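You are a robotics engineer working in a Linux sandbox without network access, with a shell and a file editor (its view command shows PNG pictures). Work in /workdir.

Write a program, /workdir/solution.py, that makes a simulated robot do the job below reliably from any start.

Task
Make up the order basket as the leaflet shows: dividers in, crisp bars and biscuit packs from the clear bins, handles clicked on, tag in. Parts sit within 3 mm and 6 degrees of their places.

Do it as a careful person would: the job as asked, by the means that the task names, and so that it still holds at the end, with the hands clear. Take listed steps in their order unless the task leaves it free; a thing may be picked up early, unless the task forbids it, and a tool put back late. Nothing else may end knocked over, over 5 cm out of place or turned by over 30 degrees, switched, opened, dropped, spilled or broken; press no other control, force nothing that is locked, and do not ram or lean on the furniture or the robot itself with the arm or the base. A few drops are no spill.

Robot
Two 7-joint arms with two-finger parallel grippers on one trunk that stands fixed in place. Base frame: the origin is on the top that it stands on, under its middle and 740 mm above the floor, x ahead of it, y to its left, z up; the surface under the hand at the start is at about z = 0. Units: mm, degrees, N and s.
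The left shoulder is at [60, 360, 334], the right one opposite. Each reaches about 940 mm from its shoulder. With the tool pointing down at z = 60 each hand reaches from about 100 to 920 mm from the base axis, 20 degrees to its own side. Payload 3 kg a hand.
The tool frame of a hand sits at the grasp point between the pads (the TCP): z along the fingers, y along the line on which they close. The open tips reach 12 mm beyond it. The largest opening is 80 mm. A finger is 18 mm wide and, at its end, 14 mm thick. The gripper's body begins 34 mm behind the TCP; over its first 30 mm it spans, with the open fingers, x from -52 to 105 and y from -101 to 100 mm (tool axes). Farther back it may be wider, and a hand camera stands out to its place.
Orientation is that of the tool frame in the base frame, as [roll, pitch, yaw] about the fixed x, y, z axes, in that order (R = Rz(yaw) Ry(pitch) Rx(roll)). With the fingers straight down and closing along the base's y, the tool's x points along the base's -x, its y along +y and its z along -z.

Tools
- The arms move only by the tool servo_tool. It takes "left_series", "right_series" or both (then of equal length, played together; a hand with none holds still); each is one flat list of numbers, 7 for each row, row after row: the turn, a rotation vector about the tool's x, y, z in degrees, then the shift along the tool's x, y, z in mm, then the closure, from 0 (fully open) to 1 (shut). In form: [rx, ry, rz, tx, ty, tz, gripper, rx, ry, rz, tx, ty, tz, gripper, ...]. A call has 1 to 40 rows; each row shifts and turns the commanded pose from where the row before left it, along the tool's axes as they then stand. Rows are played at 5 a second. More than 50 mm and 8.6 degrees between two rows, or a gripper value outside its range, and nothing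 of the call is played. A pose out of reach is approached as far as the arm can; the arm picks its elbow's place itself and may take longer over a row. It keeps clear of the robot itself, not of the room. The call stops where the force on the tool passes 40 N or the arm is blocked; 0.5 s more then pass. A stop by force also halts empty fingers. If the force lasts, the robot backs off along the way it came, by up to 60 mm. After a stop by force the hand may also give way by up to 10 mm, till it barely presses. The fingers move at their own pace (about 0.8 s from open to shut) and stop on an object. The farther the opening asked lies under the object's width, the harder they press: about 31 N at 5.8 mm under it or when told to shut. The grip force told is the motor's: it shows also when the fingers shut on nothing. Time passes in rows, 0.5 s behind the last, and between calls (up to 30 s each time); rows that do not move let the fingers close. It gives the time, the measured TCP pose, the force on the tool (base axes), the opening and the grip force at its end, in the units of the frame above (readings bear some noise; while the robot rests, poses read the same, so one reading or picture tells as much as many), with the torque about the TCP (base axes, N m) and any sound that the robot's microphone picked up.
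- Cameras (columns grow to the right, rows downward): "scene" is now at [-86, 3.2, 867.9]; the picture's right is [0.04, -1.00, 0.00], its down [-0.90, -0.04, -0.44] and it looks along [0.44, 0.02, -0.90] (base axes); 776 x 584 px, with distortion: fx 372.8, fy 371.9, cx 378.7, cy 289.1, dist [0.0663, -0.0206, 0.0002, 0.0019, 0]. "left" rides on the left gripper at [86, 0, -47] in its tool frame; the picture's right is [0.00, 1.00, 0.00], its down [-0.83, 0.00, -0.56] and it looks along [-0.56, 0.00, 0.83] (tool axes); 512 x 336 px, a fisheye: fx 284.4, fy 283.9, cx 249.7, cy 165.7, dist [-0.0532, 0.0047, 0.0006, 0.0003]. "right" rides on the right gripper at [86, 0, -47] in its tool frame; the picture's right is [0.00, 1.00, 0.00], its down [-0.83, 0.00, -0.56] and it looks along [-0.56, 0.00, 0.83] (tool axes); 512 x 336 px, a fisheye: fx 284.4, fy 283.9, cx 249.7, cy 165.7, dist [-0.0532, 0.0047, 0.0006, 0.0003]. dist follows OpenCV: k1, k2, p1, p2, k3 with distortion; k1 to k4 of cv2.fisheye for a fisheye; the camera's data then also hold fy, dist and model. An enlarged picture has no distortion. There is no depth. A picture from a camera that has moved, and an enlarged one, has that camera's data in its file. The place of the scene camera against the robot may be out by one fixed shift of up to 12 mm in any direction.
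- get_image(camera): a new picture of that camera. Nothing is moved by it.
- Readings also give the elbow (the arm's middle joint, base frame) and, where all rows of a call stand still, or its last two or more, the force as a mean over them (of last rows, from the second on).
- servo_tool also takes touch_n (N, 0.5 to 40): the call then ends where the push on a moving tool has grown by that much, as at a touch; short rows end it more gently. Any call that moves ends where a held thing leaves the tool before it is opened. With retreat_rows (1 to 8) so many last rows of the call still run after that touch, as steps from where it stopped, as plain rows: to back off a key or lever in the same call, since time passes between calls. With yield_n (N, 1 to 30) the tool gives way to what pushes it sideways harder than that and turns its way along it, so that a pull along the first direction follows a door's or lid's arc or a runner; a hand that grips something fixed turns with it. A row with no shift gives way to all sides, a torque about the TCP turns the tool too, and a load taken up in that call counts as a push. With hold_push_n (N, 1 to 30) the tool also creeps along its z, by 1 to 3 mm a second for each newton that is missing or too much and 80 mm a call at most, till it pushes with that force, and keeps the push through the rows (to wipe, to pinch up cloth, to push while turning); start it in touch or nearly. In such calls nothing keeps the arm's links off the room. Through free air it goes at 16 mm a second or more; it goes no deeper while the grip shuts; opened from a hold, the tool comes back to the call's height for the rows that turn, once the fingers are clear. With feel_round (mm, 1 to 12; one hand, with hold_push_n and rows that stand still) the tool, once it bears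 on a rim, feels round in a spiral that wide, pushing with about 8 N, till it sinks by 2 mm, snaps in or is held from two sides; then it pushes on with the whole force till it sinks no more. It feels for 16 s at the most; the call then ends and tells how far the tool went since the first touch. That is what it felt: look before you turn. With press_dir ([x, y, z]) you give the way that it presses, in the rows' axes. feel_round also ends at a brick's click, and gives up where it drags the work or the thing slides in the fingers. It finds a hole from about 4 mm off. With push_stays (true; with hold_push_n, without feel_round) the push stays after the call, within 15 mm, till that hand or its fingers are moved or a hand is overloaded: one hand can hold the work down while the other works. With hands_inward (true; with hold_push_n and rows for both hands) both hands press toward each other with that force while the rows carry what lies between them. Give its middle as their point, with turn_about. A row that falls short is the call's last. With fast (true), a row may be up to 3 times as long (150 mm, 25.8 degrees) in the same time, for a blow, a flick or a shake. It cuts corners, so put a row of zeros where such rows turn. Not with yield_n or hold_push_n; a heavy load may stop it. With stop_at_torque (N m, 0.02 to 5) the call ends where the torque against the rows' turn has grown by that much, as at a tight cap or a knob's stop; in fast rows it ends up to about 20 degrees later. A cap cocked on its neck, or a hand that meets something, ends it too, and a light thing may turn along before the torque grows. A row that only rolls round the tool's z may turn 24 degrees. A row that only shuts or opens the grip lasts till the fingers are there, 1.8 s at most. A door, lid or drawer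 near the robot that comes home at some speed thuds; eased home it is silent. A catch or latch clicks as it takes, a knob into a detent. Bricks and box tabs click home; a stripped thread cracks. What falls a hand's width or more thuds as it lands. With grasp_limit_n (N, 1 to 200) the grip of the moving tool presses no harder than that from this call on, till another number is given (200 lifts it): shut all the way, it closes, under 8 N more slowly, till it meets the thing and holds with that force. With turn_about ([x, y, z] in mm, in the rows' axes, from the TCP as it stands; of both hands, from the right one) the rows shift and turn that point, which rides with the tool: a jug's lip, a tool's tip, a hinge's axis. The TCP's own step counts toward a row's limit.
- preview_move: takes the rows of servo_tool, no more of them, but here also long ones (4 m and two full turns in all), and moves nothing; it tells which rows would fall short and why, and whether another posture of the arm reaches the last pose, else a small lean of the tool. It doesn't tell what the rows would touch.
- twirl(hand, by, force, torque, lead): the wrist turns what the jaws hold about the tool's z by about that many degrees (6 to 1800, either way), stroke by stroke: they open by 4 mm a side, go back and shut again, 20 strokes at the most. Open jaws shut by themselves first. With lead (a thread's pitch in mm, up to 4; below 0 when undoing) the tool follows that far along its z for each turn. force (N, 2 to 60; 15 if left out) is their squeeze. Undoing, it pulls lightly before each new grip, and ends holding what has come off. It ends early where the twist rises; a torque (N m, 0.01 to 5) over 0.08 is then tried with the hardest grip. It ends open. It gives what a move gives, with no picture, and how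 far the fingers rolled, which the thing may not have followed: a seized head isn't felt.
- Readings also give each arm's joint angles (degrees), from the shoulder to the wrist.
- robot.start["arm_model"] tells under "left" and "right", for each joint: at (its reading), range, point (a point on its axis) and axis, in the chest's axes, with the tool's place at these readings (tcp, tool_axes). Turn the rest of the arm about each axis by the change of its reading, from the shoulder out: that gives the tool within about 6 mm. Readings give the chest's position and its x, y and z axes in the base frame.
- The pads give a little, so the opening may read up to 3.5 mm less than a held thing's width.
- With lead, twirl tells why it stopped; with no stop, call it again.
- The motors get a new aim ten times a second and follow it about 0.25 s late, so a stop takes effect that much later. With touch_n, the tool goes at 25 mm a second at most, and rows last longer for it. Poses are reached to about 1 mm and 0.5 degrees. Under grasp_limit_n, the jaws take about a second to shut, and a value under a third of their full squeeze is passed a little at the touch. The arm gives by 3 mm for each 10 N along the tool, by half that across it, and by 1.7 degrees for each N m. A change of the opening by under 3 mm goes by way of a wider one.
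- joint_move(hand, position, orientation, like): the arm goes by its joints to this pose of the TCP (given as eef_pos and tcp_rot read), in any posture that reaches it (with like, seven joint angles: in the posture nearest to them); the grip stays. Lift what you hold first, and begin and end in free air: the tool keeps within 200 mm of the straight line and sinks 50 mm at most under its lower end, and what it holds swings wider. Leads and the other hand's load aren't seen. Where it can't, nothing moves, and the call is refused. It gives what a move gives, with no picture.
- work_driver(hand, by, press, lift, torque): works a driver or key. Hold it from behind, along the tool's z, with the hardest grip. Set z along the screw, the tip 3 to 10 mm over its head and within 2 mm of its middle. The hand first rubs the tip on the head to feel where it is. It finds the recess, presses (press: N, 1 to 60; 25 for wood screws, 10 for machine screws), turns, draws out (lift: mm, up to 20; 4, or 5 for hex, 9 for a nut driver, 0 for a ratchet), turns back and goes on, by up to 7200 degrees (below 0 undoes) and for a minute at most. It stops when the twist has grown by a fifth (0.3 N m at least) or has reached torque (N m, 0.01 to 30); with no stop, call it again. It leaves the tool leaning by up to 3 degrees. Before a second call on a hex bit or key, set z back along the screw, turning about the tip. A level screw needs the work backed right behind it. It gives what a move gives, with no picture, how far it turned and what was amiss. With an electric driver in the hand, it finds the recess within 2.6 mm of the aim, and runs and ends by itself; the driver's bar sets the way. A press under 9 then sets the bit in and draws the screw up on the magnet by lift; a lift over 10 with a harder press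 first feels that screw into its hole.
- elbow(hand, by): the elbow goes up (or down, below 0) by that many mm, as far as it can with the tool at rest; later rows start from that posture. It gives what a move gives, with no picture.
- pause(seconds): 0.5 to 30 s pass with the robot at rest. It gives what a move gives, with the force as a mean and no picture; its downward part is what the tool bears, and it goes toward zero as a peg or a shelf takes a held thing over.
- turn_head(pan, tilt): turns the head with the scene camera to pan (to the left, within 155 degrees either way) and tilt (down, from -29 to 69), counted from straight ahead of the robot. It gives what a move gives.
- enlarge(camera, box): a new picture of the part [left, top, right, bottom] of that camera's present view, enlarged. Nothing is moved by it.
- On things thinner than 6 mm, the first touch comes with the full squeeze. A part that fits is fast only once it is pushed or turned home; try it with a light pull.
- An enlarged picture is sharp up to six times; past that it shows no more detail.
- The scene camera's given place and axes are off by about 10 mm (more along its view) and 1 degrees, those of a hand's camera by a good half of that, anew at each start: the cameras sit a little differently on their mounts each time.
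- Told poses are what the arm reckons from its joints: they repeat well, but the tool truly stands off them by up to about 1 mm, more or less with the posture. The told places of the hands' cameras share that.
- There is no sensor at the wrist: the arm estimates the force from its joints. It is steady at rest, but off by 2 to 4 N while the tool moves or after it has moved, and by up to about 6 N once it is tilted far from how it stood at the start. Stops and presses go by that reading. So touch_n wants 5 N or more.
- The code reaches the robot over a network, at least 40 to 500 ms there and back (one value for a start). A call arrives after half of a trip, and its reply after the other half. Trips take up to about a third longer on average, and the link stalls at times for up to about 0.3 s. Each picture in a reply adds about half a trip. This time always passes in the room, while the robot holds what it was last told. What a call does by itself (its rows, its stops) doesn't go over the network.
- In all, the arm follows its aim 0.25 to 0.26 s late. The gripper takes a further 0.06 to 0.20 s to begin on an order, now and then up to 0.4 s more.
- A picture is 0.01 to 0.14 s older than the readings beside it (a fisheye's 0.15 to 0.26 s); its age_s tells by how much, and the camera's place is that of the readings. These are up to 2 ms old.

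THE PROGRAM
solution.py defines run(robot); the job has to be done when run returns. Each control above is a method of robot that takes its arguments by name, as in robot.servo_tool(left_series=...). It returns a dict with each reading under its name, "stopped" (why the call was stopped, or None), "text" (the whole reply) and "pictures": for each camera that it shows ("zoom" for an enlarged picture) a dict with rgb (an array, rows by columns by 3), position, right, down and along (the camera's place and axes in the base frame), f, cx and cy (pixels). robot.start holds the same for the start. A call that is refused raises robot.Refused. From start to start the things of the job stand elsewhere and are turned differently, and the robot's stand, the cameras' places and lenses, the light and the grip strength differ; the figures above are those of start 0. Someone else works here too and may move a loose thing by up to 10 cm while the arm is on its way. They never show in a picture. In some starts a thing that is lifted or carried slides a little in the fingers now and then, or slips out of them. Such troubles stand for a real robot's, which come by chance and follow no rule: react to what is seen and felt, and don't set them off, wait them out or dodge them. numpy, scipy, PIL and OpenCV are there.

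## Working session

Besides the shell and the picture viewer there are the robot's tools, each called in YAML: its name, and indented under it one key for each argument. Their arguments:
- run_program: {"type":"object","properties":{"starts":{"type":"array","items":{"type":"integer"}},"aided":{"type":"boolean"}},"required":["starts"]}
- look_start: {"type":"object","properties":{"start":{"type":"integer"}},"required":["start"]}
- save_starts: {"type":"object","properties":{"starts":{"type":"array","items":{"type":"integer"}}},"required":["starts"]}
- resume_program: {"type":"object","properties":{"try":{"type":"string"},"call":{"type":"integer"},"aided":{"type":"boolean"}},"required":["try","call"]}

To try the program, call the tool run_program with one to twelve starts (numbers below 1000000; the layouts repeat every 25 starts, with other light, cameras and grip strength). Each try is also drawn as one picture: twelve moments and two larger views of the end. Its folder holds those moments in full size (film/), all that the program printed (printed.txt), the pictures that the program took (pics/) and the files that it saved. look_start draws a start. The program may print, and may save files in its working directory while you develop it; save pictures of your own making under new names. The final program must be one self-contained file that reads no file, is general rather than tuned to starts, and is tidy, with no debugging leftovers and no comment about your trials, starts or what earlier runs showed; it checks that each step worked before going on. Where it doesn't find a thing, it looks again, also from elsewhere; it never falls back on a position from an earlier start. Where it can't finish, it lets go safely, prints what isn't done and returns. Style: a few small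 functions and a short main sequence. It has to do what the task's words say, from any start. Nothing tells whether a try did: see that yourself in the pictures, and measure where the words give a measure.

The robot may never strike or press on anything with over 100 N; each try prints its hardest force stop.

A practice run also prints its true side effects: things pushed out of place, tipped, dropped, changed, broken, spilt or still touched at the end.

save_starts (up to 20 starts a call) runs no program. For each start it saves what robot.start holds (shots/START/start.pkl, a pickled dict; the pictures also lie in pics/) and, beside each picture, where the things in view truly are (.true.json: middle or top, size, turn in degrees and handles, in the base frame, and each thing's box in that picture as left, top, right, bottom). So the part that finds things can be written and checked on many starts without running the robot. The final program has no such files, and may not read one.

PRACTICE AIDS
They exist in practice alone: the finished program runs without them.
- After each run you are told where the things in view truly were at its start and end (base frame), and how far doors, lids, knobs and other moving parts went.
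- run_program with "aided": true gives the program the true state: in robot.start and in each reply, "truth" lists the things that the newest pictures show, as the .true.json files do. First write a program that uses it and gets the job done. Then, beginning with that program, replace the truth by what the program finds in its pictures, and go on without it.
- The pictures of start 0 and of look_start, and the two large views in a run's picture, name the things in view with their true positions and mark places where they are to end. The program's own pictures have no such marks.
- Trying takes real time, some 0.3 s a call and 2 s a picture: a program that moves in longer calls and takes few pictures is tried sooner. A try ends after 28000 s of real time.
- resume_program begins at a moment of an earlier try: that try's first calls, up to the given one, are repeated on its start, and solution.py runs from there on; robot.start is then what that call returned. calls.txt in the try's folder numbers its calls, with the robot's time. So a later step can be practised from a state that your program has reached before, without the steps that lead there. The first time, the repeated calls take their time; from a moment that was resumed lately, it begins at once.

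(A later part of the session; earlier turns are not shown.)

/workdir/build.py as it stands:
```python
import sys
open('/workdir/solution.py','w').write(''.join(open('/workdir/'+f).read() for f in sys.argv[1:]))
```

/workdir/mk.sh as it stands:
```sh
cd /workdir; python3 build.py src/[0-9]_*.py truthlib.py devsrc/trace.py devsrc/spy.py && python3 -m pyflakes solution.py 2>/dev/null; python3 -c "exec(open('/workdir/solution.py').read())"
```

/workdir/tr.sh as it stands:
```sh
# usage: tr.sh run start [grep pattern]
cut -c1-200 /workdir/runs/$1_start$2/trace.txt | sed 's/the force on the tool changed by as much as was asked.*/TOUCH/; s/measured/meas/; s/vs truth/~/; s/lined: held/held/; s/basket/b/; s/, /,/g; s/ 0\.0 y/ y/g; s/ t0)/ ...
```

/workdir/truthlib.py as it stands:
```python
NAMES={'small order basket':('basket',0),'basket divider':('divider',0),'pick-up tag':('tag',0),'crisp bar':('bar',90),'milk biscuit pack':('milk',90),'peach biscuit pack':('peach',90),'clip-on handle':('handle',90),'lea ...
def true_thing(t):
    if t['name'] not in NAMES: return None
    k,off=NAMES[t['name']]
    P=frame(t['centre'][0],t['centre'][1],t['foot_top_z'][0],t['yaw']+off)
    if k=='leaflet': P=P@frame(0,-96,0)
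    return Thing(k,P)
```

resume_program:
  try: "037_start915"
  call: 64
  aided: true

```text
start 915: the program ran to its end; ended at 165 s after 18 calls; force stops 0; side effects: none; picture: runs/039_start915/film.png
truly, at the start (base frame, mm): small order basket middle [270.0, -545.0, 39.0], turned -90.0 degrees; basket divider middle [420.0, -418.0, 46.0], turned -82.0 degrees; basket divider middle [457.0, -686.0, 46.0], turned -82.0 degrees; pick-up tag middle [438.0, -552.0, 34.0], turned -82.0 degrees; crisp bar middle [292.0, -92.0, 18.0], turned -94.0 degrees; crisp bar middle [286.0, -149.0, 18.0], turned -97.0 degrees; crisp bar middle [372.0, -39.0, 14.0], turned -94.0 degrees; crisp bar middle [274.0, -262.0, 18.0], turned -98.0 degrees; milk biscuit pack middle [292.0, -807.0, 19.0], turned 87.0 degrees; milk biscuit pack middle [-2.0, -626.0, 15.0], turned -85.0 degrees; peach biscuit pack middle [309.0, -1010.0, 15.0], turned 59.0 degrees; peach biscuit pack middle [305.0, -902.0, 19.0], turned -88.0 degrees; clip-on handle middle [454.0, -186.0, 53.0], turned -10.0 degrees; clip-on handle middle [504.0, -889.0, 53.0], turned 29.0 degrees; low biscuit pack bin middle [260.0, -860.0, 18.0], turned -90.0 degrees; left handle holder middle [454.0, -186.0, 10.0], turned -100.0 degrees
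truly, at the end (base frame, mm): small order basket middle [269.0, -545.0, 39.0], turned -90.0 degrees; basket divider middle [269.0, -466.0, 42.0], turned 0.0 degrees; basket divider middle [457.0, -686.0, 46.0], turned -82.0 degrees; pick-up tag middle [438.0, -552.0, 34.0], turned -82.0 degrees; crisp bar middle [292.0, -92.0, 18.0], turned -94.0 degrees; crisp bar middle [286.0, -149.0, 18.0], turned -97.0 degrees; crisp bar middle [372.0, -39.0, 14.0], turned -94.0 degrees; crisp bar middle [274.0, -262.0, 18.0], turned -98.0 degrees; milk biscuit pack middle [292.0, -807.0, 19.0], turned 87.0 degrees; milk biscuit pack middle [-2.0, -626.0, 15.0], turned -85.0 degrees; peach biscuit pack middle [309.0, -1010.0, 15.0], turned 59.0 degrees; peach biscuit pack middle [305.0, -902.0, 19.0], turned -88.0 degrees; clip-on handle middle [454.0, -186.0, 53.0], turned -10.0 degrees; clip-on handle middle [504.0, -889.0, 53.0], turned 29.0 degrees; number one tile middle [199.0, 727.0, 43.0], turned -90.0 degrees; decimal point tile middle [199.0, 661.0, 43.0], turned -90.0 degrees
Step done []
Step score BAD 458.1 mm 99 deg | d:0.0/158.0 b:226.8/339.3/264.3/301.8 m:368.6/314.7 p:171.5/171.5 h:359.7/458.1 t:105.6
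```

```bash
cd /workdir && sh tr.sh 039 915 'meas|side' | cut -c1-150; sh mk.sh
```

```text
[3 t=142]   meas divider True 0.91/0.70/0.46 [0.0,0.0,0.0] yaw -0.0 ~ (0.3 -0.5 y0.2) b 0.72/0.85/0.78 (0.5 0.6 y0.2)
[3 t=142] side [1.5,130.2,312.0] True True
[6 t=147]   meas divider True 0.69/0.86/0.49 [0.0,0.0,0.0] yaw 0.0 ~ (-0.1 0.5 y0.3) b 0.71/0.84/0.84 (-0.5 0.3 y0.3)
[6 t=147] side [-54.7,-178.6,303.0] True True
[10 t=153]   meas divider True 1.00/0.88/0.77 [0.0,0.0,0.0] yaw -0.0 ~ (0.3 0.5 y0.4) b 0.84/0.71/0.58 (-0.5 0.9 y0.4)
[10 t=153] side [-71.7,-126.4,303.7] True True
[13 t=157]   meas divider True 0.74/0.60/0.41 [-0.0,0.0,0.0] yaw -0.0 ~ (0.2 1.1 y0.4) b 0.53/0.83/0.77 (-1.1 0.7 y0.4)
[13 t=157] side [3.1,128.9,312.0] True True
```

run_program:
  starts: [1000,1001,1003,1009,1011,1013,1014,1016,1018,1019,1020,1024]
  aided: true

```text
start 1000: the program ran to its end; ended at 1349 s after 538 calls; force stops 0; side effects: none; picture: runs/040_start1000/film.png
truly, at the start (base frame, mm): small order basket middle [317.0, 69.0, 39.0], turned -89.0 degrees; basket divider middle [468.0, 197.0, 46.0], turned -82.0 degrees; basket divider middle [505.0, -71.0, 46.0], turned -82.0 degrees; pick-up tag middle [486.0, 63.0, 34.0], turned -82.0 degrees; crisp bar middle [334.0, 496.0, 18.0], turned -87.0 degrees; crisp bar middle [335.0, 439.0, 18.0], turned -90.0 degrees; crisp bar middle [336.0, 382.0, 18.0], turned -88.0 degrees; crisp bar middle [132.0, 185.0, 14.0], turned 161.0 degrees; milk biscuit pack middle [93.0, 8.0, 15.0], turned 176.0 degrees; milk biscuit pack middle [309.0, -261.0, 19.0], turned -92.0 degrees; peach biscuit pack middle [219.0, -345.0, 19.0], turned -92.0 degrees; peach biscuit pack middle [619.0, -248.0,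 15.0], turned -60.0 degrees; clip-on handle middle [465.0, 430.0, 53.0], turned 5.0 degrees; clip-on handle middle [450.0, -266.0, 53.0], turned -4.0 degrees; leaflet middle [660.0, 52.0, 133.0], turned -89.0 degrees; left handle holder middle [465.0, 430.0, 10.0], turned -85.0 degrees
truly, at the end (base frame, mm): small order basket middle [312.0, 72.0, 39.0], turned -88.0 degrees; basket divider middle [310.0, 152.0, 42.0], turned -178.0 degrees; basket divider middle [314.0, -8.0, 42.0], turned -178.0 degrees; pick-up tag middle [393.0, 75.0, 92.0], turned -88.0 degrees; crisp bar middle [312.0, 53.0, 18.0], turned -88.0 degrees; crisp bar middle [312.0, 90.0, 18.0], turned -88.0 degrees; crisp bar middle [313.0, 15.0, 18.0], turned -88.0 degrees; crisp bar middle [310.0, 128.0, 18.0], turned -88.0 degrees; milk biscuit pack middle [342.0, 199.0, 19.0], turned -179.0 degrees; milk biscuit pack middle [274.0, 196.0, 19.0], turned -178.0 degrees; peach biscuit pack middle [282.0, -56.0, 19.0], turned 2.0 degrees; peach biscuit pack middle [351.0, -52.0, 19.0], turned 2.0 degrees; clip-on handle middle [314.0, 16.0, 111.0], turned -88.0 degrees; clip-on handle middle [310.0, 128.0, 111.0], turned -88.0 degrees; grooved post middle [260.0, 615.0, 100.0], turned 90.0 degrees
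Step 10: the arm was stopped: out of reach
The basket is made up.
Step score OK 1.2 mm 1 deg | d:1.2/1.2 b:0.3/1.2/1.0/0.7 m:0.2/0.8 p:1.1/1.0 h:0.1/0.1 t:0.3

start 1001: the program ran to its end; ended at 1325 s after 527 calls; force stops 0; side effects: none; picture: runs/040_start1001/film.png
truly, at the start (base frame, mm): small order basket middle [278.0, 114.0, 39.0], turned -90.0 degrees; basket divider middle [479.0, 251.0, 46.0], turned -86.0 degrees; basket divider middle [497.0, -18.0, 46.0], turned -86.0 degrees; pick-up tag middle [488.0, 116.0, 34.0], turned -86.0 degrees; crisp bar middle [395.0, 625.0, 14.0], turned -177.0 degrees; crisp bar middle [284.0, 500.0, 18.0], turned 105.0 degrees; crisp bar middle [586.0, 353.0, 14.0], turned -14.0 degrees; crisp bar middle [297.0, 402.0, 18.0], turned -92.0 degrees; milk biscuit pack middle [136.0, -6.0, 15.0], turned 90.0 degrees; milk biscuit pack middle [361.0, -189.0, 19.0], turned -93.0 degrees; peach biscuit pack middle [99.0, -198.0, 15.0], turned 16.0 degrees; peach biscuit pack middle [633.0, -299.0, 15.0], turned -92.0 degrees; clip-on handle middle [476.0, 461.0, 53.0], turned -1.0 degrees; clip-on handle middle [457.0, -255.0, 53.0], turned -2.0 degrees; leaflet middle [656.0, 38.0, 133.0], turned -94.0 degrees; left handle holder middle [476.0, 461.0, 10.0], turned -91.0 degrees
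truly, at the end (base frame, mm): small order basket middle [273.0, 114.0, 39.0], turned -91.0 degrees; basket divider middle [272.0, 34.0, 42.0], turned 179.0 degrees; basket divider middle [276.0, 194.0, 42.0], turned 179.0 degrees; pick-up tag middle [354.0, 113.0, 92.0], turned -91.0 degrees; crisp bar middle [274.0, 132.0, 18.0], turned 88.0 degrees; crisp bar middle [274.0, 56.0, 18.0], turned -91.0 degrees; crisp bar middle [276.0, 169.0, 18.0], turned 89.0 degrees; crisp bar middle [274.0, 95.0, 18.0], turned -91.0 degrees; milk biscuit pack middle [314.0, 239.0, 19.0], turned -2.0 degrees; milk biscuit pack middle [242.0, 243.0, 19.0], turned -2.0 degrees; peach biscuit pack middle [237.0, -15.0, 19.0], turned -1.0 degrees; peach biscuit pack middle [306.0, -15.0, 19.0], turned 178.0 degrees; clip-on handle middle [272.0, 58.0, 111.0], turned 89.0 degrees; clip-on handle middle [274.0, 170.0, 111.0], turned -91.0 degrees
The basket is made up.
Step score BAD 4.6 mm 1 deg | d:1.7/1.1 b:2.2/2.6/1.0/1.3 m:4.6/2.4 p:2.7/3.7 h:0.2/0.1 t:0.5

start 1003: the program ran to its end; ended at 1116 s after 506 calls; force stops 0; side effects: none; picture: runs/040_start1003/film.png
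truly, at the start (base frame, mm): small order basket middle [322.0, -380.0, 39.0], turned -89.0 degrees; basket divider middle [454.0, -241.0, 46.0], turned -88.0 degrees; basket divider middle [462.0, -511.0, 46.0], turned -88.0 degrees; pick-up tag middle [458.0, -376.0, 34.0], turned -88.0 degrees; crisp bar middle [322.0, 47.0, 18.0], turned -92.0 degrees; crisp bar middle [154.0, -126.0, 14.0], turned -9.0 degrees; crisp bar middle [315.0, -67.0, 18.0], turned -92.0 degrees; crisp bar middle [312.0, -123.0, 18.0], turned -96.0 degrees; milk biscuit pack middle [146.0, -750.0, 15.0], turned -171.0 degrees; milk biscuit pack middle [182.0, -855.0, 15.0], turned -73.0 degrees; peach biscuit pack middle [344.0, -768.0, 19.0], turned -92.0 degrees; peach biscuit pack middle [94.0, -516.0, 15.0], turned -179.0 degrees; clip-on handle middle [494.0, -39.0, 53.0], turned -20.0 degrees; clip-on handle middle [543.0, -728.0, 53.0], turned 1.0 degrees; left handle holder middle [494.0, -39.0, 10.0], turned -110.0 degrees; leaflet middle [649.0, -389.0, 133.0], turned -96.0 degrees
truly, at the end (base frame, mm): small order basket middle [320.0, -380.0, 39.0], turned -90.0 degrees; basket divider middle [320.0, -301.0, 42.0], turned -180.0 degrees; basket divider middle [320.0, -460.0, 42.0], turned 0.0 degrees; pick-up tag middle [402.0, -380.0, 92.0], turned -90.0 degrees; crisp bar middle [321.0, -437.0, 18.0], turned 90.0 degrees; crisp bar middle [321.0, -362.0, 18.0], turned -90.0 degrees; crisp bar middle [320.0, -325.0, 18.0], turned 90.0 degrees; crisp bar middle [320.0, -400.0, 18.0], turned 91.0 degrees; milk biscuit pack middle [354.0, -253.0, 19.0], turned 0.0 degrees; milk biscuit pack middle [286.0, -255.0, 19.0], turned -1.0 degrees; peach biscuit pack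 middle [353.0, -507.0, 19.0], turned 0.0 degrees; peach biscuit pack middle [287.0, -505.0, 19.0], turned -180.0 degrees; clip-on handle middle [319.0, -324.0, 111.0], turned -90.0 degrees; clip-on handle middle [320.0, -436.0, 111.0], turned -90.0 degrees; decimal point tile middle [249.0, 811.0, 43.0], turned -90.0 degrees; number one tile middle [249.0, 877.0, 43.0], turned -90.0 degrees
The basket is made up.
Step score OK 1.6 mm 2 deg | d:0.3/1.0 b:1.2/1.2/1.3/1.2 m:1.0/1.0 p:1.6/1.3 h:0.8/0.1 t:1.1

start 1009: the program ran to its end; ended at 1286 s after 467 calls; force stops 0; side effects: none; picture: runs/040_start1009/film.png
truly, at the start (base frame, mm): small order basket middle [344.0, -195.0, 39.0], turned -96.0 degrees; basket divider middle [494.0, -59.0, 46.0], turned -90.0 degrees; basket divider middle [493.0, -329.0, 46.0], turned -90.0 degrees; pick-up tag middle [493.0, -194.0, 34.0], turned -90.0 degrees; crisp bar middle [326.0, 243.0, 18.0], turned -93.0 degrees; crisp bar middle [97.0, -150.0, 14.0], turned 176.0 degrees; crisp bar middle [317.0, 129.0, 18.0], turned -93.0 degrees; crisp bar middle [312.0, 72.0, 18.0], turned -97.0 degrees; milk biscuit pack middle [329.0, -676.0, 15.0], turned 160.0 degrees; milk biscuit pack middle [553.0, -594.0, 15.0], turned 169.0 degrees; peach biscuit pack middle [355.0, -552.0, 19.0], turned -88.0 degrees; clip-on handle middle [511.0, 132.0, 53.0], turned -2.0 degrees; clip-on handle middle [464.0, -579.0, 53.0], turned -10.0 degrees; right handle holder middle [464.0, -579.0, 10.0], turned -100.0 degrees; low biscuit pack bin middle [310.0, -510.0, 18.0], turned -90.0 degrees; leaflet middle [656.0, -230.0, 133.0], turned -87.0 degrees
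truly, at the end (base frame, mm): small order basket middle [340.0, -196.0, 39.0], turned -95.0 degrees; basket divider middle [347.0, -118.0, 42.0], turned -5.0 degrees; basket divider middle [333.0, -275.0, 42.0], turned 175.0 degrees; pick-up tag middle [421.0, -204.0, 92.0], turned -95.0 degrees; crisp bar middle [335.0, -252.0, 18.0], turned -95.0 degrees; crisp bar middle [341.0, -177.0, 18.0], turned -95.0 degrees; crisp bar middle [344.0, -139.0, 18.0], turned -95.0 degrees; crisp bar middle [337.0, -214.0, 18.0], turned 84.0 degrees; milk biscuit pack middle [384.0, -74.0, 19.0], turned 175.0 degrees; milk biscuit pack middle [318.0, -68.0, 19.0], turned 174.0 degrees; peach biscuit pack middle [293.0, -318.0, 19.0], turned 174.0 degrees; peach biscuit pack middle [363.0, -324.0, 19.0], turned -5.0 degrees; clip-on handle middle [345.0, -140.0, 111.0], turned 85.0 degrees; clip-on handle middle [335.0, -252.0, 111.0], turned 85.0 degrees
The basket is made up.
Step score OK 2.0 mm 1 deg | d:0.6/0.2 b:1.5/0.1/0.8/1.5 m:1.2/0.7 p:0.7/2.0 h:0.3/0.2 t:0.7

start 1011: the program ran to its end; ended at 1136 s after 509 calls; force stops 0; side effects: none; picture: runs/040_start1011/film.png
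truly, at the start (base frame, mm): small order basket middle [323.0, -288.0, 39.0], turned -94.0 degrees; basket divider middle [492.0, -155.0, 46.0], turned -90.0 degrees; basket divider middle [490.0, -425.0, 46.0], turned -90.0 degrees; pick-up tag middle [491.0, -290.0, 34.0], turned -90.0 degrees; crisp bar middle [207.0, 144.0, 18.0], turned -75.0 degrees; crisp bar middle [220.0, 89.0, 18.0], turned -78.0 degrees; crisp bar middle [233.0, 34.0, 18.0], turned -75.0 degrees; crisp bar middle [587.0, 60.0, 14.0], turned -158.0 degrees; milk biscuit pack middle [632.0, -578.0, 15.0], turned -123.0 degrees; milk biscuit pack middle [292.0, -648.0, 19.0], turned 166.0 degrees; peach biscuit pack middle [189.0, -581.0, 15.0], turned 122.0 degrees; peach biscuit pack middle [375.0, -700.0, 19.0], turned -87.0 degrees; clip-on handle middle [416.0, 103.0, 53.0], turned 15.0 degrees; clip-on handle middle [477.0, -644.0, 53.0], turned 1.0 degrees; leaflet middle [666.0, -284.0, 133.0], turned -90.0 degrees; divider holder middle [491.0, -290.0, 10.0], turned -90.0 degrees
truly, at the end (base frame, mm): small order basket middle [320.0, -290.0, 39.0], turned -93.0 degrees; basket divider middle [325.0, -212.0, 42.0], turned -3.0 degrees; basket divider middle [316.0, -368.0, 42.0], turned -3.0 degrees; pick-up tag middle [401.0, -295.0, 92.0], turned -93.0 degrees; crisp bar middle [319.0, -308.0, 18.0], turned -95.0 degrees; crisp bar middle [321.0, -271.0, 18.0], turned -94.0 degrees; crisp bar middle [323.0, -234.0, 18.0], turned -93.0 degrees; crisp bar middle [317.0, -345.0, 18.0], turned 87.0 degrees; milk biscuit pack middle [292.0, -161.0, 19.0], turned 177.0 degrees; milk biscuit pack middle [361.0, -167.0, 19.0], turned 176.0 degrees; peach biscuit pack middle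 [346.0, -417.0, 19.0], turned 177.0 degrees; peach biscuit pack middle [278.0, -414.0, 19.0], turned 176.0 degrees; clip-on handle middle [323.0, -234.0, 111.0], turned 87.0 degrees; clip-on handle middle [316.0, -346.0, 111.0], turned 87.0 degrees
Step 8: the fingers missed the milk
The basket is made up.
Step score OK 1.8 mm 2 deg | d:1.0/1.1 b:0.2/1.2/0.3/0.8 m:0.8/1.8 p:1.0/0.8 h:0.2/0.7 t:0.4

start 1013: the program ran to its end; ended at 974 s after 433 calls; force stops 0; side effects: none; picture: runs/040_start1013/film.png
truly, at the start (base frame, mm): small order basket middle [269.0, -394.0, 39.0], turned -107.0 degrees; basket divider middle [471.0, -264.0, 46.0], turned -87.0 degrees; basket divider middle [486.0, -534.0, 46.0], turned -87.0 degrees; pick-up tag middle [479.0, -399.0, 34.0], turned -87.0 degrees; crisp bar middle [320.0, 47.0, 18.0], turned -87.0 degrees; crisp bar middle [321.0, -10.0, 18.0], turned -90.0 degrees; crisp bar middle [115.0, -52.0, 14.0], turned -30.0 degrees; crisp bar middle [323.0, -124.0, 18.0], turned -91.0 degrees; milk biscuit pack middle [326.0, -662.0, 19.0], turned -128.0 degrees; milk biscuit pack middle [538.0, -751.0, 15.0], turned 136.0 degrees; peach biscuit pack middle [338.0, -854.0, 15.0], turned 60.0 degrees; clip-on handle middle [521.0, -25.0, 53.0], turned 7.0 degrees; clip-on handle middle [451.0, -727.0, 53.0], turned 1.0 degrees; left handle holder middle [521.0, -25.0, 10.0], turned -83.0 degrees; divider holder middle [479.0, -399.0, 10.0], turned -87.0 degrees; leaflet middle [646.0, -461.0, 133.0], turned -92.0 degrees
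truly, at the end (base frame, mm): small order basket middle [270.0, -395.0, 39.0], turned -108.0 degrees; basket divider middle [295.0, -320.0, 42.0], turned 162.0 degrees; basket divider middle [246.0, -470.0, 42.0], turned -18.0 degrees; pick-up tag middle [345.0, -420.0, 92.0], turned -108.0 degrees; crisp bar middle [255.0, -448.0, 18.0], turned -108.0 degrees; crisp bar middle [287.0, -342.0, 18.0], turned 71.0 degrees; crisp bar middle [264.0, -412.0, 18.0], turned -110.0 degrees; crisp bar middle [276.0, -377.0, 18.0], turned 71.0 degrees; milk biscuit pack middle [342.0, -284.0, 19.0], turned -19.0 degrees; milk biscuit pack middle [277.0, -263.0, 19.0], turned 162.0 degrees; peach biscuit pack middle [199.0, -502.0, 19.0], turned -19.0 degrees; peach biscuit pack middle [263.0, -525.0, 19.0], turned -18.0 degrees; clip-on handle middle [288.0, -341.0, 111.0], turned -108.0 degrees; clip-on handle middle [252.0, -448.0, 111.0], turned -109.0 degrees; decimal point tile middle [249.0, 811.0, 43.0], turned -90.0 degrees; number one tile middle [249.0, 877.0, 43.0], turned -90.0 degrees
The basket is made up.
Step score OK 2.7 mm 5 deg | d:0.4/0.8 b:0.8/2.7/0.2/0.6 m:1.8/1.5 p:0.3/2.0 h:0.8/0.4 t:1.8

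start 1014: the program ran to its end; ended at 1406 s after 519 calls; force stops 0; side effects: none; picture: runs/040_start1014/film.png
truly, at the start (base frame, mm): small order basket middle [320.0, -195.0, 39.0], turned -90.0 degrees; basket divider middle [451.0, -44.0, 46.0], turned -90.0 degrees; basket divider middle [453.0, -314.0, 46.0], turned -90.0 degrees; pick-up tag middle [452.0, -179.0, 34.0], turned -90.0 degrees; crisp bar middle [397.0, 161.0, 14.0], turned 16.0 degrees; crisp bar middle [262.0, 217.0, 18.0], turned -94.0 degrees; crisp bar middle [182.0, -140.0, 14.0], turned -7.0 degrees; crisp bar middle [255.0, 103.0, 18.0], turned -95.0 degrees; milk biscuit pack middle [530.0, -427.0, 15.0], turned -179.0 degrees; milk biscuit pack middle [348.0, -479.0, 19.0], turned 120.0 degrees; peach biscuit pack middle [177.0, -485.0, 15.0], turned 129.0 degrees; peach biscuit pack middle [357.0, -563.0, 19.0], turned -93.0 degrees; clip-on handle middle [520.0, 179.0, 53.0], turned -21.0 degrees; clip-on handle middle [463.0, -548.0, 53.0], turned 2.0 degrees; leaflet middle [668.0, -209.0, 133.0], turned -90.0 degrees; low biscuit pack bin middle [315.0, -517.0, 18.0], turned -95.0 degrees
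truly, at the end (base frame, mm): small order basket middle [322.0, -196.0, 39.0], turned -89.0 degrees; basket divider middle [320.0, -117.0, 42.0], turned 1.0 degrees; basket divider middle [323.0, -275.0, 42.0], turned -179.0 degrees; pick-up tag middle [401.0, -195.0, 92.0], turned -89.0 degrees; crisp bar middle [323.0, -252.0, 18.0], turned 90.0 degrees; crisp bar middle [322.0, -139.0, 18.0], turned 90.0 degrees; crisp bar middle [322.0, -213.0, 18.0], turned 90.0 degrees; crisp bar middle [322.0, -177.0, 18.0], turned -91.0 degrees; milk biscuit pack middle [353.0, -69.0, 19.0], turned 180.0 degrees; milk biscuit pack middle [285.0, -70.0, 19.0], turned -179.0 degrees; peach biscuit pack middle [290.0, -323.0, 19.0], turned 2.0 degrees; peach biscuit pack middle [358.0, -321.0, 19.0], turned 0.0 degrees; clip-on handle middle [321.0, -140.0, 111.0], turned 91.0 degrees; clip-on handle middle [323.0, -252.0, 111.0], turned 91.0 degrees
Step 5: the move was refused: it found no way there; nothing moved
The basket is made up.
Step score OK 1.8 mm 4 deg | d:0.4/0.1 b:1.4/0.4/0.6/1.8 m:0.8/0.9 p:0.4/0.4 h:0.2/0.3 t:1.8

start 1016: the program ran to its end; ended at 1333 s after 547 calls; force stops 0; side effects: none; picture: runs/040_start1016/film.png
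truly, at the start (base frame, mm): small order basket middle [279.0, -339.0, 39.0], turned -92.0 degrees; basket divider middle [471.0, -213.0, 46.0], turned -100.0 degrees; basket divider middle [424.0, -478.0, 46.0], turned -100.0 degrees; pick-up tag middle [448.0, -345.0, 34.0], turned -100.0 degrees; crisp bar middle [350.0, 152.0, 14.0], turned 80.0 degrees; crisp bar middle [265.0, 29.0, 18.0], turned -91.0 degrees; crisp bar middle [265.0, -28.0, 18.0], turned -88.0 degrees; crisp bar middle [37.0, -164.0, 14.0], turned 13.0 degrees; milk biscuit pack middle [64.0, -692.0, 15.0], turned 132.0 degrees; milk biscuit pack middle [288.0, -661.0, 19.0], turned -57.0 degrees; peach biscuit pack middle [5.0, -510.0, 15.0], turned -101.0 degrees; peach biscuit pack middle [256.0, -768.0, 19.0], turned -80.0 degrees; clip-on handle middle [494.0, -8.0, 53.0], turned -30.0 degrees; clip-on handle middle [467.0, -712.0, 53.0], turned -27.0 degrees; left handle holder middle [494.0, -8.0, 10.0], turned -120.0 degrees; low biscuit pack bin middle [267.0, -705.0, 18.0], turned -90.0 degrees
truly, at the end (base frame, mm): small order basket middle [279.0, -340.0, 39.0], turned -93.0 degrees; basket divider middle [275.0, -419.0, 42.0], turned -3.0 degrees; basket divider middle [282.0, -261.0, 42.0], turned 177.0 degrees; pick-up tag middle [359.0, -344.0, 92.0], turned -93.0 degrees; crisp bar middle [282.0, -286.0, 18.0], turned -93.0 degrees; crisp bar middle [280.0, -320.0, 18.0], turned 87.0 degrees; crisp bar middle [275.0, -396.0, 18.0], turned -95.0 degrees; crisp bar middle [277.0, -359.0, 18.0], turned 89.0 degrees; milk biscuit pack middle [319.0, -217.0, 19.0], turned -3.0 degrees; milk biscuit pack middle [250.0, -213.0, 19.0], turned 177.0 degrees; peach biscuit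 pack middle [238.0, -464.0, 19.0], turned -3.0 degrees; peach biscuit pack middle [307.0, -467.0, 19.0], turned 178.0 degrees; clip-on handle middle [281.0, -284.0, 111.0], turned -93.0 degrees; clip-on handle middle [276.0, -396.0, 111.0], turned -92.0 degrees; decimal point tile middle [199.0, 861.0, 43.0], turned -90.0 degrees; number one tile middle [199.0, 927.0, 43.0], turned -90.0 degrees
Step 6: no bar was found within reach
The basket is made up.
Step score OK 2.3 mm 2 deg | d:0.5/0.1 b:2.3/1.0/1.3/0.8 m:1.2/1.0 p:0.7/0.7 h:0.4/0.1 t:0.6

start 1018: the program ran to its end; ended at 1251 s after 555 calls; force stops 1, the hardest at 40 N; side effects: none; picture: runs/040_start1018/film.png
truly, at the start (base frame, mm): small order basket middle [354.0, -391.0, 39.0], turned -90.0 degrees; basket divider middle [520.0, -255.0, 46.0], turned -94.0 degrees; basket divider middle [501.0, -524.0, 46.0], turned -94.0 degrees; pick-up tag middle [510.0, -390.0, 34.0], turned -94.0 degrees; crisp bar middle [326.0, 68.0, 18.0], turned -85.0 degrees; crisp bar middle [596.0, -81.0, 14.0], turned 31.0 degrees; crisp bar middle [102.0, -177.0, 14.0], turned 31.0 degrees; crisp bar middle [324.0, -66.0, 18.0], turned 95.0 degrees; milk biscuit pack middle [72.0, -605.0, 15.0], turned -146.0 degrees; milk biscuit pack middle [355.0, -668.0, 19.0], turned -92.0 degrees; peach biscuit pack middle [307.0, -762.0, 19.0], turned -118.0 degrees; peach biscuit pack middle [584.0, -671.0, 15.0], turned 43.0 degrees; clip-on handle middle [464.0, -46.0, 53.0], turned -4.0 degrees; clip-on handle middle [446.0, -778.0, 53.0], turned -1.0 degrees; left handle holder middle [464.0, -46.0, 10.0], turned -94.0 degrees; low crisp bar bin middle [331.0, -17.0, 18.0], turned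 -87.0 degrees
truly, at the end (base frame, mm): small order basket middle [348.0, -387.0, 39.0], turned -90.0 degrees; basket divider middle [349.0, -309.0, 42.0], turned 180.0 degrees; basket divider middle [348.0, -466.0, 42.0], turned 180.0 degrees; pick-up tag middle [431.0, -387.0, 92.0], turned -90.0 degrees; crisp bar middle [348.0, -368.0, 18.0], turned -90.0 degrees; crisp bar middle [349.0, -444.0, 18.0], turned 90.0 degrees; crisp bar middle [349.0, -405.0, 18.0], turned 88.0 degrees; crisp bar middle [347.0, -331.0, 18.0], turned 89.0 degrees; milk biscuit pack middle [314.0, -260.0, 19.0], turned 0.0 degrees; milk biscuit pack middle [382.0, -260.0, 19.0], turned 1.0 degrees; peach biscuit pack middle [313.0, -514.0, 19.0], turned 179.0 degrees; peach biscuit pack middle [382.0, -512.0, 19.0], turned 179.0 degrees; clip-on handle middle [348.0, -331.0, 111.0], turned -90.0 degrees; clip-on handle middle [348.0, -443.0, 111.0], turned -90.0 degrees; decimal point tile middle [249.0, 811.0, 43.0], turned -90.0 degrees; number one tile middle [249.0, 877.0, 43.0], turned -90.0 degrees
Step 4: the bar stays askew
Step 9: the fingers missed the peach
The basket is made up.
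Step score OK 1.8 mm 3 deg | d:1.2/0.1 b:1.3/1.1/0.3/1.1 m:1.1/1.0 p:1.0/1.5 h:0.3/0.2 t:1.8

start 1019: the program ran to its end; ended at 927 s after 428 calls; force stops 0; side effects: none; picture: runs/040_start1019/film.png
truly, at the start (base frame, mm): small order basket middle [352.0, -506.0, 39.0], turned -92.0 degrees; basket divider middle [514.0, -374.0, 46.0], turned -93.0 degrees; basket divider middle [499.0, -644.0, 46.0], turned -93.0 degrees; pick-up tag middle [506.0, -509.0, 34.0], turned -93.0 degrees; crisp bar middle [600.0, -169.0, 14.0], turned -24.0 degrees; crisp bar middle [335.0, -144.0, 18.0], turned 102.0 degrees; crisp bar middle [185.0, -128.0, 14.0], turned 13.0 degrees; crisp bar middle [337.0, -225.0, 18.0], turned -95.0 degrees; milk biscuit pack middle [117.0, -589.0, 15.0], turned 54.0 degrees; milk biscuit pack middle [355.0, -768.0, 19.0], turned -92.0 degrees; peach biscuit pack middle [127.0, -929.0, 15.0], turned 141.0 degrees; clip-on handle middle [465.0, -150.0, 53.0], turned 0.0 degrees; clip-on handle middle [506.0, -862.0, 53.0], turned 25.0 degrees; left handle holder middle [465.0, -150.0, 10.0], turned -90.0 degrees; leaflet middle [662.0, -476.0, 133.0], turned -92.0 degrees; divider holder middle [506.0, -509.0, 10.0], turned -93.0 degrees
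truly, at the end (base frame, mm): small order basket middle [351.0, -504.0, 39.0], turned -92.0 degrees; basket divider middle [354.0, -424.0, 42.0], turned 178.0 degrees; basket divider middle [348.0, -583.0, 42.0], turned 178.0 degrees; pick-up tag middle [432.0, -506.0, 92.0], turned -92.0 degrees; crisp bar middle [353.0, -448.0, 18.0], turned 87.0 degrees; crisp bar middle [349.0, -560.0, 18.0], turned 87.0 degrees; crisp bar middle [352.0, -486.0, 18.0], turned -92.0 degrees; crisp bar middle [350.0, -522.0, 18.0], turned 88.0 degrees; milk biscuit pack middle [390.0, -380.0, 19.0], turned -2.0 degrees; milk biscuit pack middle [320.0, -377.0, 19.0], turned -3.0 degrees; peach biscuit pack middle [381.0, -631.0, 19.0], turned -1.0 degrees; peach biscuit pack middle [312.0, -628.0, 19.0], turned 178.0 degrees; clip-on handle middle [349.0, -560.0, 111.0], turned 88.0 degrees; clip-on handle middle [352.0, -448.0, 111.0], turned 88.0 degrees; number one tile middle [249.0, 777.0, 43.0], turned -90.0 degrees
Step 4: the bar is not where it was
The basket is made up.
Step score OK 1.4 mm 1 deg | d:1.2/0.3 b:0.4/0.2/1.0/0.7 m:1.4/0.9 p:0.2/1.1 h:0.6/0.1 t:0.6

start 1020: the program ran to its end; ended at 1207 s after 530 calls; force stops 0; side effects: none; picture: runs/040_start1020/film.png
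truly, at the start (base frame, mm): small order basket middle [322.0, -89.0, 39.0], turned -91.0 degrees; basket divider middle [458.0, 49.0, 46.0], turned -90.0 degrees; basket divider middle [457.0, -221.0, 46.0], turned -90.0 degrees; pick-up tag middle [457.0, -86.0, 34.0], turned -90.0 degrees; crisp bar middle [405.0, 400.0, 14.0], turned 87.0 degrees; crisp bar middle [315.0, 279.0, 18.0], turned -91.0 degrees; crisp bar middle [530.0, 192.0, 14.0], turned -12.0 degrees; crisp bar middle [172.0, 112.0, 14.0], turned -167.0 degrees; milk biscuit pack middle [241.0, -390.0, 19.0], turned -83.0 degrees; milk biscuit pack middle [117.0, -171.0, 15.0], turned 44.0 degrees; peach biscuit pack middle [530.0, -292.0, 15.0], turned 11.0 degrees; peach biscuit pack middle [554.0, -408.0, 15.0], turned 6.0 degrees; clip-on handle middle [456.0, 240.0, 53.0], turned -2.0 degrees; clip-on handle middle [441.0, -470.0, 53.0], turned 0.0 degrees; leaflet middle [674.0, -95.0, 133.0], turned -90.0 degrees; left handle holder middle [456.0, 240.0, 10.0], turned -92.0 degrees
truly, at the end (base frame, mm): small order basket middle [318.0, -87.0, 39.0], turned -90.0 degrees; basket divider middle [317.0, -9.0, 42.0], turned 0.0 degrees; basket divider middle [318.0, -166.0, 42.0], turned 0.0 degrees; pick-up tag middle [399.0, -87.0, 92.0], turned -89.0 degrees; crisp bar middle [318.0, -69.0, 18.0], turned 90.0 degrees; crisp bar middle [317.0, -31.0, 18.0], turned 90.0 degrees; crisp bar middle [318.0, -105.0, 18.0], turned 88.0 degrees; crisp bar middle [317.0, -144.0, 18.0], turned -92.0 degrees; milk biscuit pack middle [282.0, 38.0, 19.0], turned 0.0 degrees; milk biscuit pack middle [352.0, 39.0, 19.0], turned 0.0 degrees; peach biscuit pack middle [284.0, -214.0, 19.0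], turned -1.0 degrees; peach biscuit pack middle [353.0, -212.0, 19.0], turned 180.0 degrees; clip-on handle middle [317.0, -31.0, 111.0], turned -90.0 degrees; clip-on handle middle [318.0, -143.0, 111.0], turned -89.0 degrees
Step 7: the milk is not where it was
Step 10: the peach is not where it was
The basket is made up.
Step score OK 1.6 mm 2 deg | d:1.1/0.1 b:0.6/1.2/0.8/0.8 m:0.7/1.6 p:1.2/0.9 h:0.6/0.0 t:0.3

start 1024: the program ran to its end; ended at 1201 s after 503 calls; force stops 0; side effects: none; picture: runs/040_start1024/film.png
truly, at the start (base frame, mm): small order basket middle [223.0, 102.0, 39.0], turned -99.0 degrees; basket divider middle [485.0, 245.0, 46.0], turned -99.0 degrees; basket divider middle [445.0, -22.0, 46.0], turned -99.0 degrees; pick-up tag middle [465.0, 111.0, 34.0], turned -99.0 degrees; crisp bar middle [292.0, 544.0, 18.0], turned -97.0 degrees; crisp bar middle [283.0, 488.0, 18.0], turned -100.0 degrees; crisp bar middle [594.0, 452.0, 14.0], turned 52.0 degrees; crisp bar middle [264.0, 376.0, 18.0], turned -101.0 degrees; milk biscuit pack middle [105.0, -187.0, 15.0], turned 173.0 degrees; milk biscuit pack middle [313.0, -168.0, 19.0], turned -15.0 degrees; peach biscuit pack middle [473.0, -254.0, 15.0], turned -40.0 degrees; peach biscuit pack middle [355.0, -252.0, 19.0], turned -88.0 degrees; clip-on handle middle [438.0, 477.0, 53.0], turned 13.0 degrees; clip-on handle middle [578.0, -221.0, 53.0], turned -2.0 degrees; leaflet middle [674.0, 105.0, 133.0], turned -90.0 degrees; divider holder middle [465.0, 111.0, 10.0], turned -99.0 degrees
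truly, at the end (base frame, mm): small order basket middle [219.0, 105.0, 39.0], turned -99.0 degrees; basket divider middle [231.0, 182.0, 42.0], turned 171.0 degrees; basket divider middle [206.0, 27.0, 42.0], turned 171.0 degrees; pick-up tag middle [299.0, 92.0, 92.0], turned -99.0 degrees; crisp bar middle [222.0, 122.0, 18.0], turned -99.0 degrees; crisp bar middle [210.0, 50.0, 18.0], turned -98.0 degrees; crisp bar middle [228.0, 161.0, 18.0], turned 78.0 degrees; crisp bar middle [215.0, 87.0, 18.0], turned -99.0 degrees; milk biscuit pack middle [207.0, 235.0, 19.0], turned -11.0 degrees; milk biscuit pack middle [271.0, 224.0, 19.0], turned 170.0 degrees; peach biscuit pack middle [233.0, -25.0, 19.0], turned -8.0 degrees; peach biscuit pack middle [166.0, -13.0, 19.0], turned -10.0 degrees; clip-on handle middle [210.0, 49.0, 111.0], turned -99.0 degrees; clip-on handle middle [228.0, 160.0, 111.0], turned -99.0 degrees
The basket is made up.
Step score OK 1.7 mm 3 deg | d:0.9/0.5 b:0.7/0.7/1.3/1.2 m:1.5/1.7 p:0.4/1.3 h:0.2/0.5 t:0.1
```

```bash
cd /workdir; sh tr.sh 040 1001 'camera|inspected|errors' | cut -c1-200; grep errors runs/040_start1001/trace.txt | cut -c1-900;  sh tr.sh 040 1001 '.' | cut -c1-150 | awk '/PICK milk/{n++} n>=1' | grep -E "meas|drawn|PICK|lowered" | head -60
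```

```text
[45 t=88] camera right 4 [-4.6,4.0,-4.5]
[60 t=120] camera left 4 [-0.0,0.2,1.0]
[258 t=709]   inspected 2 [[-1.8,1.6,-2.5],[-1.7,-0.1,1.1]] true(-2.0 -0.2 y0)
[258 t=709]   inspected 3 [[1.1,-0.4,1.8],[0.1,-0.1,-0.5]] true(1.0 -0.8 y1)
[258 t=709]   inspected 4 [[-0.6,0.4,-0.7],[-0.7,0.1,-0.3]] true(-1.0 0.2 y0)
[258 t=709]   inspected 5 [[-1.8,0.1,-0.9],[-1.8,-0.2,-0.3]] true(-2.0 0.8 y0)
[281 t=766]   inspected 2 [[0.3,-0.6,-0.0],[0.7,-2.0,1.6]] true(0.0 -1.2 y1)
[281 t=766]   inspected 3 [[-0.0,-0.4,0.4],[1.2,-1.2,0.1]] true(1.0 -0.8 y1)
[281 t=766]   inspected 4 [[-0.8,0.1,-0.5],[-0.5,-0.3,0.4]] true(-1.0 0.2 y0)
[281 t=766]   inspected 5 [[-0.1,0.1,-1.0],[0.0,-0.4,-0.4]] true(0.0 -0.2 y0)
[329 t=874]   inspected 6 [[1.3,-2.1,3.1],[1.6,-0.8,5.2]] true(1.0 -2.0 y2)
[329 t=874]   inspected 7 [[0.1,-1.6,0.9],[0.2,-0.4,-0.7]] true(0.0 -1.0 y-1)
[342 t=905]   inspected 6 [[0.2,-0.1,-0.5],[0.5,2.5,-0.8],[-0.1,2.4,-2.3]] true(0.0 y-1)
[342 t=905]   inspected 7 [[-0.1,-1.3,2.0],[0.1,-1.5,-1.4],[-0.2,-1.0,2.4]] true(0.0 -1.0 y-1)
[353 t=930]   inspected 6 [[0.7,-2.8,-0.2],[1.0,-3.0,-0.4]] true(0.0 -2.0 y0)
[353 t=930]   inspected 7 [[-0.1,-1.3,1.8],[0.1,-1.4,0.3]] true(0.0 -1.0 y-1)
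[364 t=956]   inspected 6 [[1.5,1.3,1.1],[1.7,0.7,0.1]] true(1.0 2.0 y0)
[364 t=956]   inspected 7 [[-0.1,-1.4,1.2],[0.2,-1.4,-0.7]] true(0.0 -1.0 y-1)
[411 t=1057]   inspected 8 [[-1.7,0.6,1.9],[-1.9,0.6,-0.2]] true(-2.0 y-0)
[411 t=1057]   inspected 9 [[1.6,0.1,2.2],[1.3,-0.0,1.3]] true(2.0 y1)
[428 t=1096]   inspected 8 [[0.3,0.4,-1.6],[0.3,0.2,0.1]] true(0.0 y-1)
[428 t=1096]   inspected 9 [[1.4,0.5,1.6],[1.9,0.0,2.6]] true(2.0 y1)
errors {'divider': [[1.4,1.0,0.0,0.1],[0.4,-1.1,0.0,0.1]],'bar': [[1.9,-1.3,0.0,0.1],[1.9,-1.8,0.0,0.1],[0.5,-0.8,0.0,-0.9],[1.2,-0.3,0.0,0.1]],'milk': [[0.3,4.6,0.0,-0.9],
errors {'divider': [[1.4, 1.0, 0.0, 0.1], [0.4, -1.1, 0.0, 0.1]], 'bar': [[1.9, -1.3, 0.0, 0.1], [1.9, -1.8, 0.0, 0.1], [0.5, -0.8, 0.0, -0.9], [1.2, -0.3, 0.0, 0.1]], 'milk': [[0.3, 4.6, 0.0, -0.9], [-2.4, 0.5, 0.0, -0.9]], 'peach': [[2.4, 1.3, 0.0, -0.9], [3.7, 0.3, 0.0, 0.1]], 'handle': [[-0.2, -0.0, 0.0, 0.1], [-0.1, -0.1, 0.0, 0.1]], 'tag': [[-0.5, -0.1, 0.0, 0.1]]}
[281 t=766] PICK milk [138.0,-7.5] right cost 4.7 [0.0,30.0] 0 47 (180,0,0)
[298 t=803]   meas milk True 0.98/0.71/0.57 [1.0,-1.5,0.2] yaw 3.1 ~ (-0.5 0.5 0.2 y1.3) b 0.38/0.74/0.56 (-0.4 0.4 y0.2)
[298 t=803] PICK milk [360.6,-188.3] right cost 8.6 [0.0,30.0] 0 47 (180,0,0)
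[317 t=845]   meas milk True 0.88/0.70/0.68 [4.1,-1.7,0.1] yaw 9.4 ~ (-0.5 -0.3 0.1 y0.7) b 0.40/0.75/0.58 (-0.8 -0.2 y0.3)
[324 t=865]   drawn r [-114.0,-34.0] yaw 9 lean 0 dz 0.7
[325 t=865]   meas milk True 0.85/0.68/0.64 [0.2,-2.0,0.0] yaw -0.6 ~ (-0.1 -1.1 y0.6) b 0.47/0.79/0.58 (-0.5 0.4 y0.3)
[327 t=868]   meas milk True 0.82/0.63/0.58 [1.3,-2.1,0.2] yaw 3.1 ~ (-1.0 -0.4 0.2 y1.4) b 0.97/0.82/0.68 (-1.1 0.1 y0.2)
[327 t=868]   meas milk True 1.00/0.59/0.57 [0.1,-1.6,0.1] yaw 0.9 ~ (-0.9 -1.0 0.1 y2.1) b 0.97/0.82/0.68 (-1.1 0.1 y0.2)
[329 t=874]   meas milk True 1.00/0.62/0.53 [1.6,-0.8,0.4] yaw 5.2 ~ (-0.7 0.9 0.4 y3.5) b 0.85/0.85/0.72 (-1.1 0.3 y0.3)
[329 t=874]   meas milk True 1.00/0.64/0.61 [0.2,-0.4,0.1] yaw -0.7 ~ (-0.7 0.2 0.1 y0.6) b 0.85/0.85/0.72 (-1.1 0.3 y0.3)
[336 t=893]   drawn r [-133.0,32.0] yaw 4 lean 0 dz 0.8
[338 t=896]   meas milk True 0.81/0.69/0.67 [0.2,-0.1,0.1] yaw -0.5 ~ (-0.9 -0.1 0.1 y0.6) b 0.97/0.83/0.70 (-1.0 0.3 y0.2)
[338 t=896]   meas milk True 1.00/0.61/0.58 [-0.1,-1.3,0.1] yaw 2.0 ~ (-1.0 -0.3 0.1 y3.1) b 0.97/0.83/0.70 (-1.0 0.3 y0.2)
[340 t=902]   meas milk True 1.00/0.55/0.45 [0.5,2.5,0.2] yaw -0.8 ~ (-0.7 2.0 0.2 y0.4) b 0.85/0.85/0.73 (-1.0 0.2 y0.3)
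[340 t=902]   meas milk True 1.00/0.65/0.63 [0.1,-1.5,0.2] yaw -1.4 ~ (-0.7 -1.0 0.2 y-0.1) b 0.85/0.85/0.73 (-1.0 0.2 y0.3)
[342 t=905]   meas milk True 0.82/0.63/0.60 [-0.1,2.4,0.1] yaw -2.3 ~ (-0.6 2.3 0.1 y-1.2) b 0.66/0.79/0.61 (-0.3 0.2 y0.1)
[342 t=905]   meas milk True 0.82/0.65/0.61 [-0.2,-1.0,0.3] yaw 2.4 ~ (-0.4 -0.1 0.3 y3.5) b 0.66/0.79/0.61 (-0.3 0.2 y0.1)
[349 t=921]   drawn r [-126.0,36.0] yaw -1 lean 0 dz 0.8
[351 t=924]   meas milk True 0.83/0.66/0.64 [0.7,-2.8,0.1] yaw -0.2 ~ (-0.4 -1.4 0.1 y0.0) b 0.97/0.82/0.69 (-1.0 -0.0 y0.2)
[351 t=924]   meas milk True 1.00/0.60/0.55 [-0.1,-1.3,0.0] yaw 1.8 ~ (-0.9 -0.8 y3.0) b 0.97/0.82/0.69 (-1.0 -0.0 y0.2)
[353 t=930]   meas milk True 1.00/0.62/0.53 [1.0,-3.0,0.2] yaw -0.4 ~ (-0.2 -1.6 0.2 y-0.1) b 0.88/0.85/0.73 (-1.0 0.1 y0.3)
[353 t=930]   meas milk True 1.00/0.69/0.61 [0.1,-1.4,0.2] yaw 0.3 ~ (-0.7 -0.9 0.2 y1.6) b 0.88/0.85/0.73 (-1.0 0.1 y0.3)
[360 t=947]   drawn r [-125.0,31.0] yaw -0 lean 0 dz 1.0
[362 t=950]   meas milk True 0.81/0.77/0.72 [1.5,1.3,0.1] yaw 1.1 ~ (-0.6 -1.2 0.1 y1.3) b 0.97/0.82/0.68 (-1.0 -0.2 y0.2)
[362 t=950]   meas milk True 1.00/0.61/0.59 [-0.1,-1.4,-0.0] yaw 1.2 ~ (-1.0 -0.9 -0.0 y2.4) b 0.97/0.82/0.68 (-1.0 -0.2 y0.2)
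[364 t=956]   meas milk True 1.00/0.61/0.55 [1.7,0.7,0.3] yaw 0.1 ~ (-0.3 -1.7 0.3 y0.4) b 0.86/0.85/0.73 (-0.8 0.2 y0.3)
[364 t=956]   meas milk True 1.00/0.63/0.61 [0.2,-1.4,0.1] yaw -0.7 ~ (-0.4 -0.8 0.1 y0.6) b 0.86/0.85/0.73 (-0.8 0.2 y0.3)
[364 t=956] PICK peach [631.7,-296.8] right cost 4.2 [0.0,30.0] 0 47 (0,0,0)
[382 t=994]   meas peach True 1.00/0.82/0.69 [-1.3,0.5,0.5] yaw -0.0 ~ (0.3 1.1 0.5 y0.2) b 0.92/0.86/0.77 (-0.2 0.0 y0.3)
[382 t=994] PICK peach [100.9,-194.6] left cost 7.1 [0.0,30.0] 0 47 (180,0,0)
[405 t=1044]   meas peach True 0.98/0.75/0.60 [0.9,0.2,0.3] yaw 0.9 ~ (-0.6 -0.4 0.3 y-0.1) b 0.41/0.79/0.75 (0.6 -0.6 y0.0)
[408 t=1050]   meas peach True 1.00/0.73/0.68 [-1.7,0.6,0.5] yaw 1.9 ~ (0.8 0.3 0.5 y1.9) b 0.76/0.73/0.60 (0.5 -0.2 y-0.0)
[408 t=1050]   meas peach True 1.00/0.65/0.54 [1.6,0.1,0.5] yaw 2.2 ~ (0.1 -0.1 0.5 y1.1) b 0.76/0.73/0.60 (0.5 -0.2 y-0.0)
[411 t=1057]   meas peach True 1.00/0.78/0.76 [-1.9,0.6,0.8] yaw -0.2 ~ (-0.1 0.6 0.8 y0.0) b 0.97/0.81/0.64 (-0.0 -0.5 y0.2)
[411 t=1057]   meas peach True 1.00/0.61/0.59 [1.3,-0.0,0.6] yaw 1.3 ~ (-0.6 -0.0 0.6 y0.5) b 0.97/0.81/0.64 (-0.0 -0.5 y0.2)
[422 t=1085]   drawn r [124.0,35.0] yaw 1 lean 0 dz 0.7
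[425 t=1089]   meas peach True 1.00/0.71/0.64 [0.3,0.4,0.3] yaw -1.6 ~ (-0.4 1.1 0.3 y-0.3) b 0.87/0.78/0.59 (-0.5 0.1 y0.2)
[425 t=1089]   meas peach True 1.00/0.56/0.54 [1.4,0.5,0.1] yaw 1.6 ~ (-1.0 1.2 0.1 y0.8) b 0.87/0.78/0.59 (-0.5 0.1 y0.2)
[428 t=1096]   meas peach True 1.00/0.66/0.63 [0.3,0.2,0.4] yaw 0.1 ~ (-1.3 0.4 0.4 y1.3) b 0.87/0.77/0.73 (-1.4 -0.3 y0.2)
[428 t=1096]   meas peach True 1.00/0.67/0.61 [1.9,0.0,0.3] yaw 2.6 ~ (-1.4 0.3 0.3 y1.9) b 0.87/0.77/0.73 (-1.4 -0.3 y0.2)
[428 t=1096] PICK handle [458.4,-256.2] right cost 0.4 [16.0,87.0] 0 10 (0,0,0)
[447 t=1134]   lowered True (0,0) [0.6,0.1,0.0] [-1.9,-1.8,2.1]
[452 t=1140]   meas handle True 0.91/0.96/0.93 [0.0,0.0,0.0] yaw -0.0 ~ (0.8 0.6 y0.3) b 0.92/0.75/0.70 (-0.6 1.1 y0.3)
[452 t=1140] PICK handle [476.2,460.4] left cost 1.1 [16.0,87.0] 0 10 (0,0,0)
[474 t=1187]   lowered True (0,0) [0.2,-0.1,0.0] [2.8,-2.6,-0.2]
[479 t=1193]   meas handle True 0.92/0.98/0.95 [-0.0,0.0,0.0] yaw -0.0 ~ (0.4 1.2 y0.0) b 0.92/0.74/0.60 (-1.2 0.3 y0.0)
[479 t=1193] PICK tag [486.9,117.5] left cost 0.3 [6.0,47.0] 0 4 (180,0,0)
[498 t=1241]   lowered False (0,0) [-1.0,-4.2,7.7] [4.9,-0.7,6.2]
[503 t=1263]   lowered False (0,0) [5.1,-1.7,6.6] [0.8,2.8,8.3]
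[507 t=1272]   lowered False (2.2,0) [-0.1,4.5,12.8] [1.0,-1.5,1.3]
[512 t=1295]   lowered False (-2.2,0) [2.0,-6.9,4.7] [5.3,0.7,4.7]
[516 t=1307]   lowered True (0,2) [-0.4,-5.1,0.2] [0.4,-0.5,3.4]
[521 t=1314]   meas tag True 0.52/0.94/0.87 [0.0,-0.0,0.0] yaw 0.0 ~ (2.3 -1.5 y-0.3) b 0.48/0.85/0.77 (1.4 -1.5 y-0.3)
```

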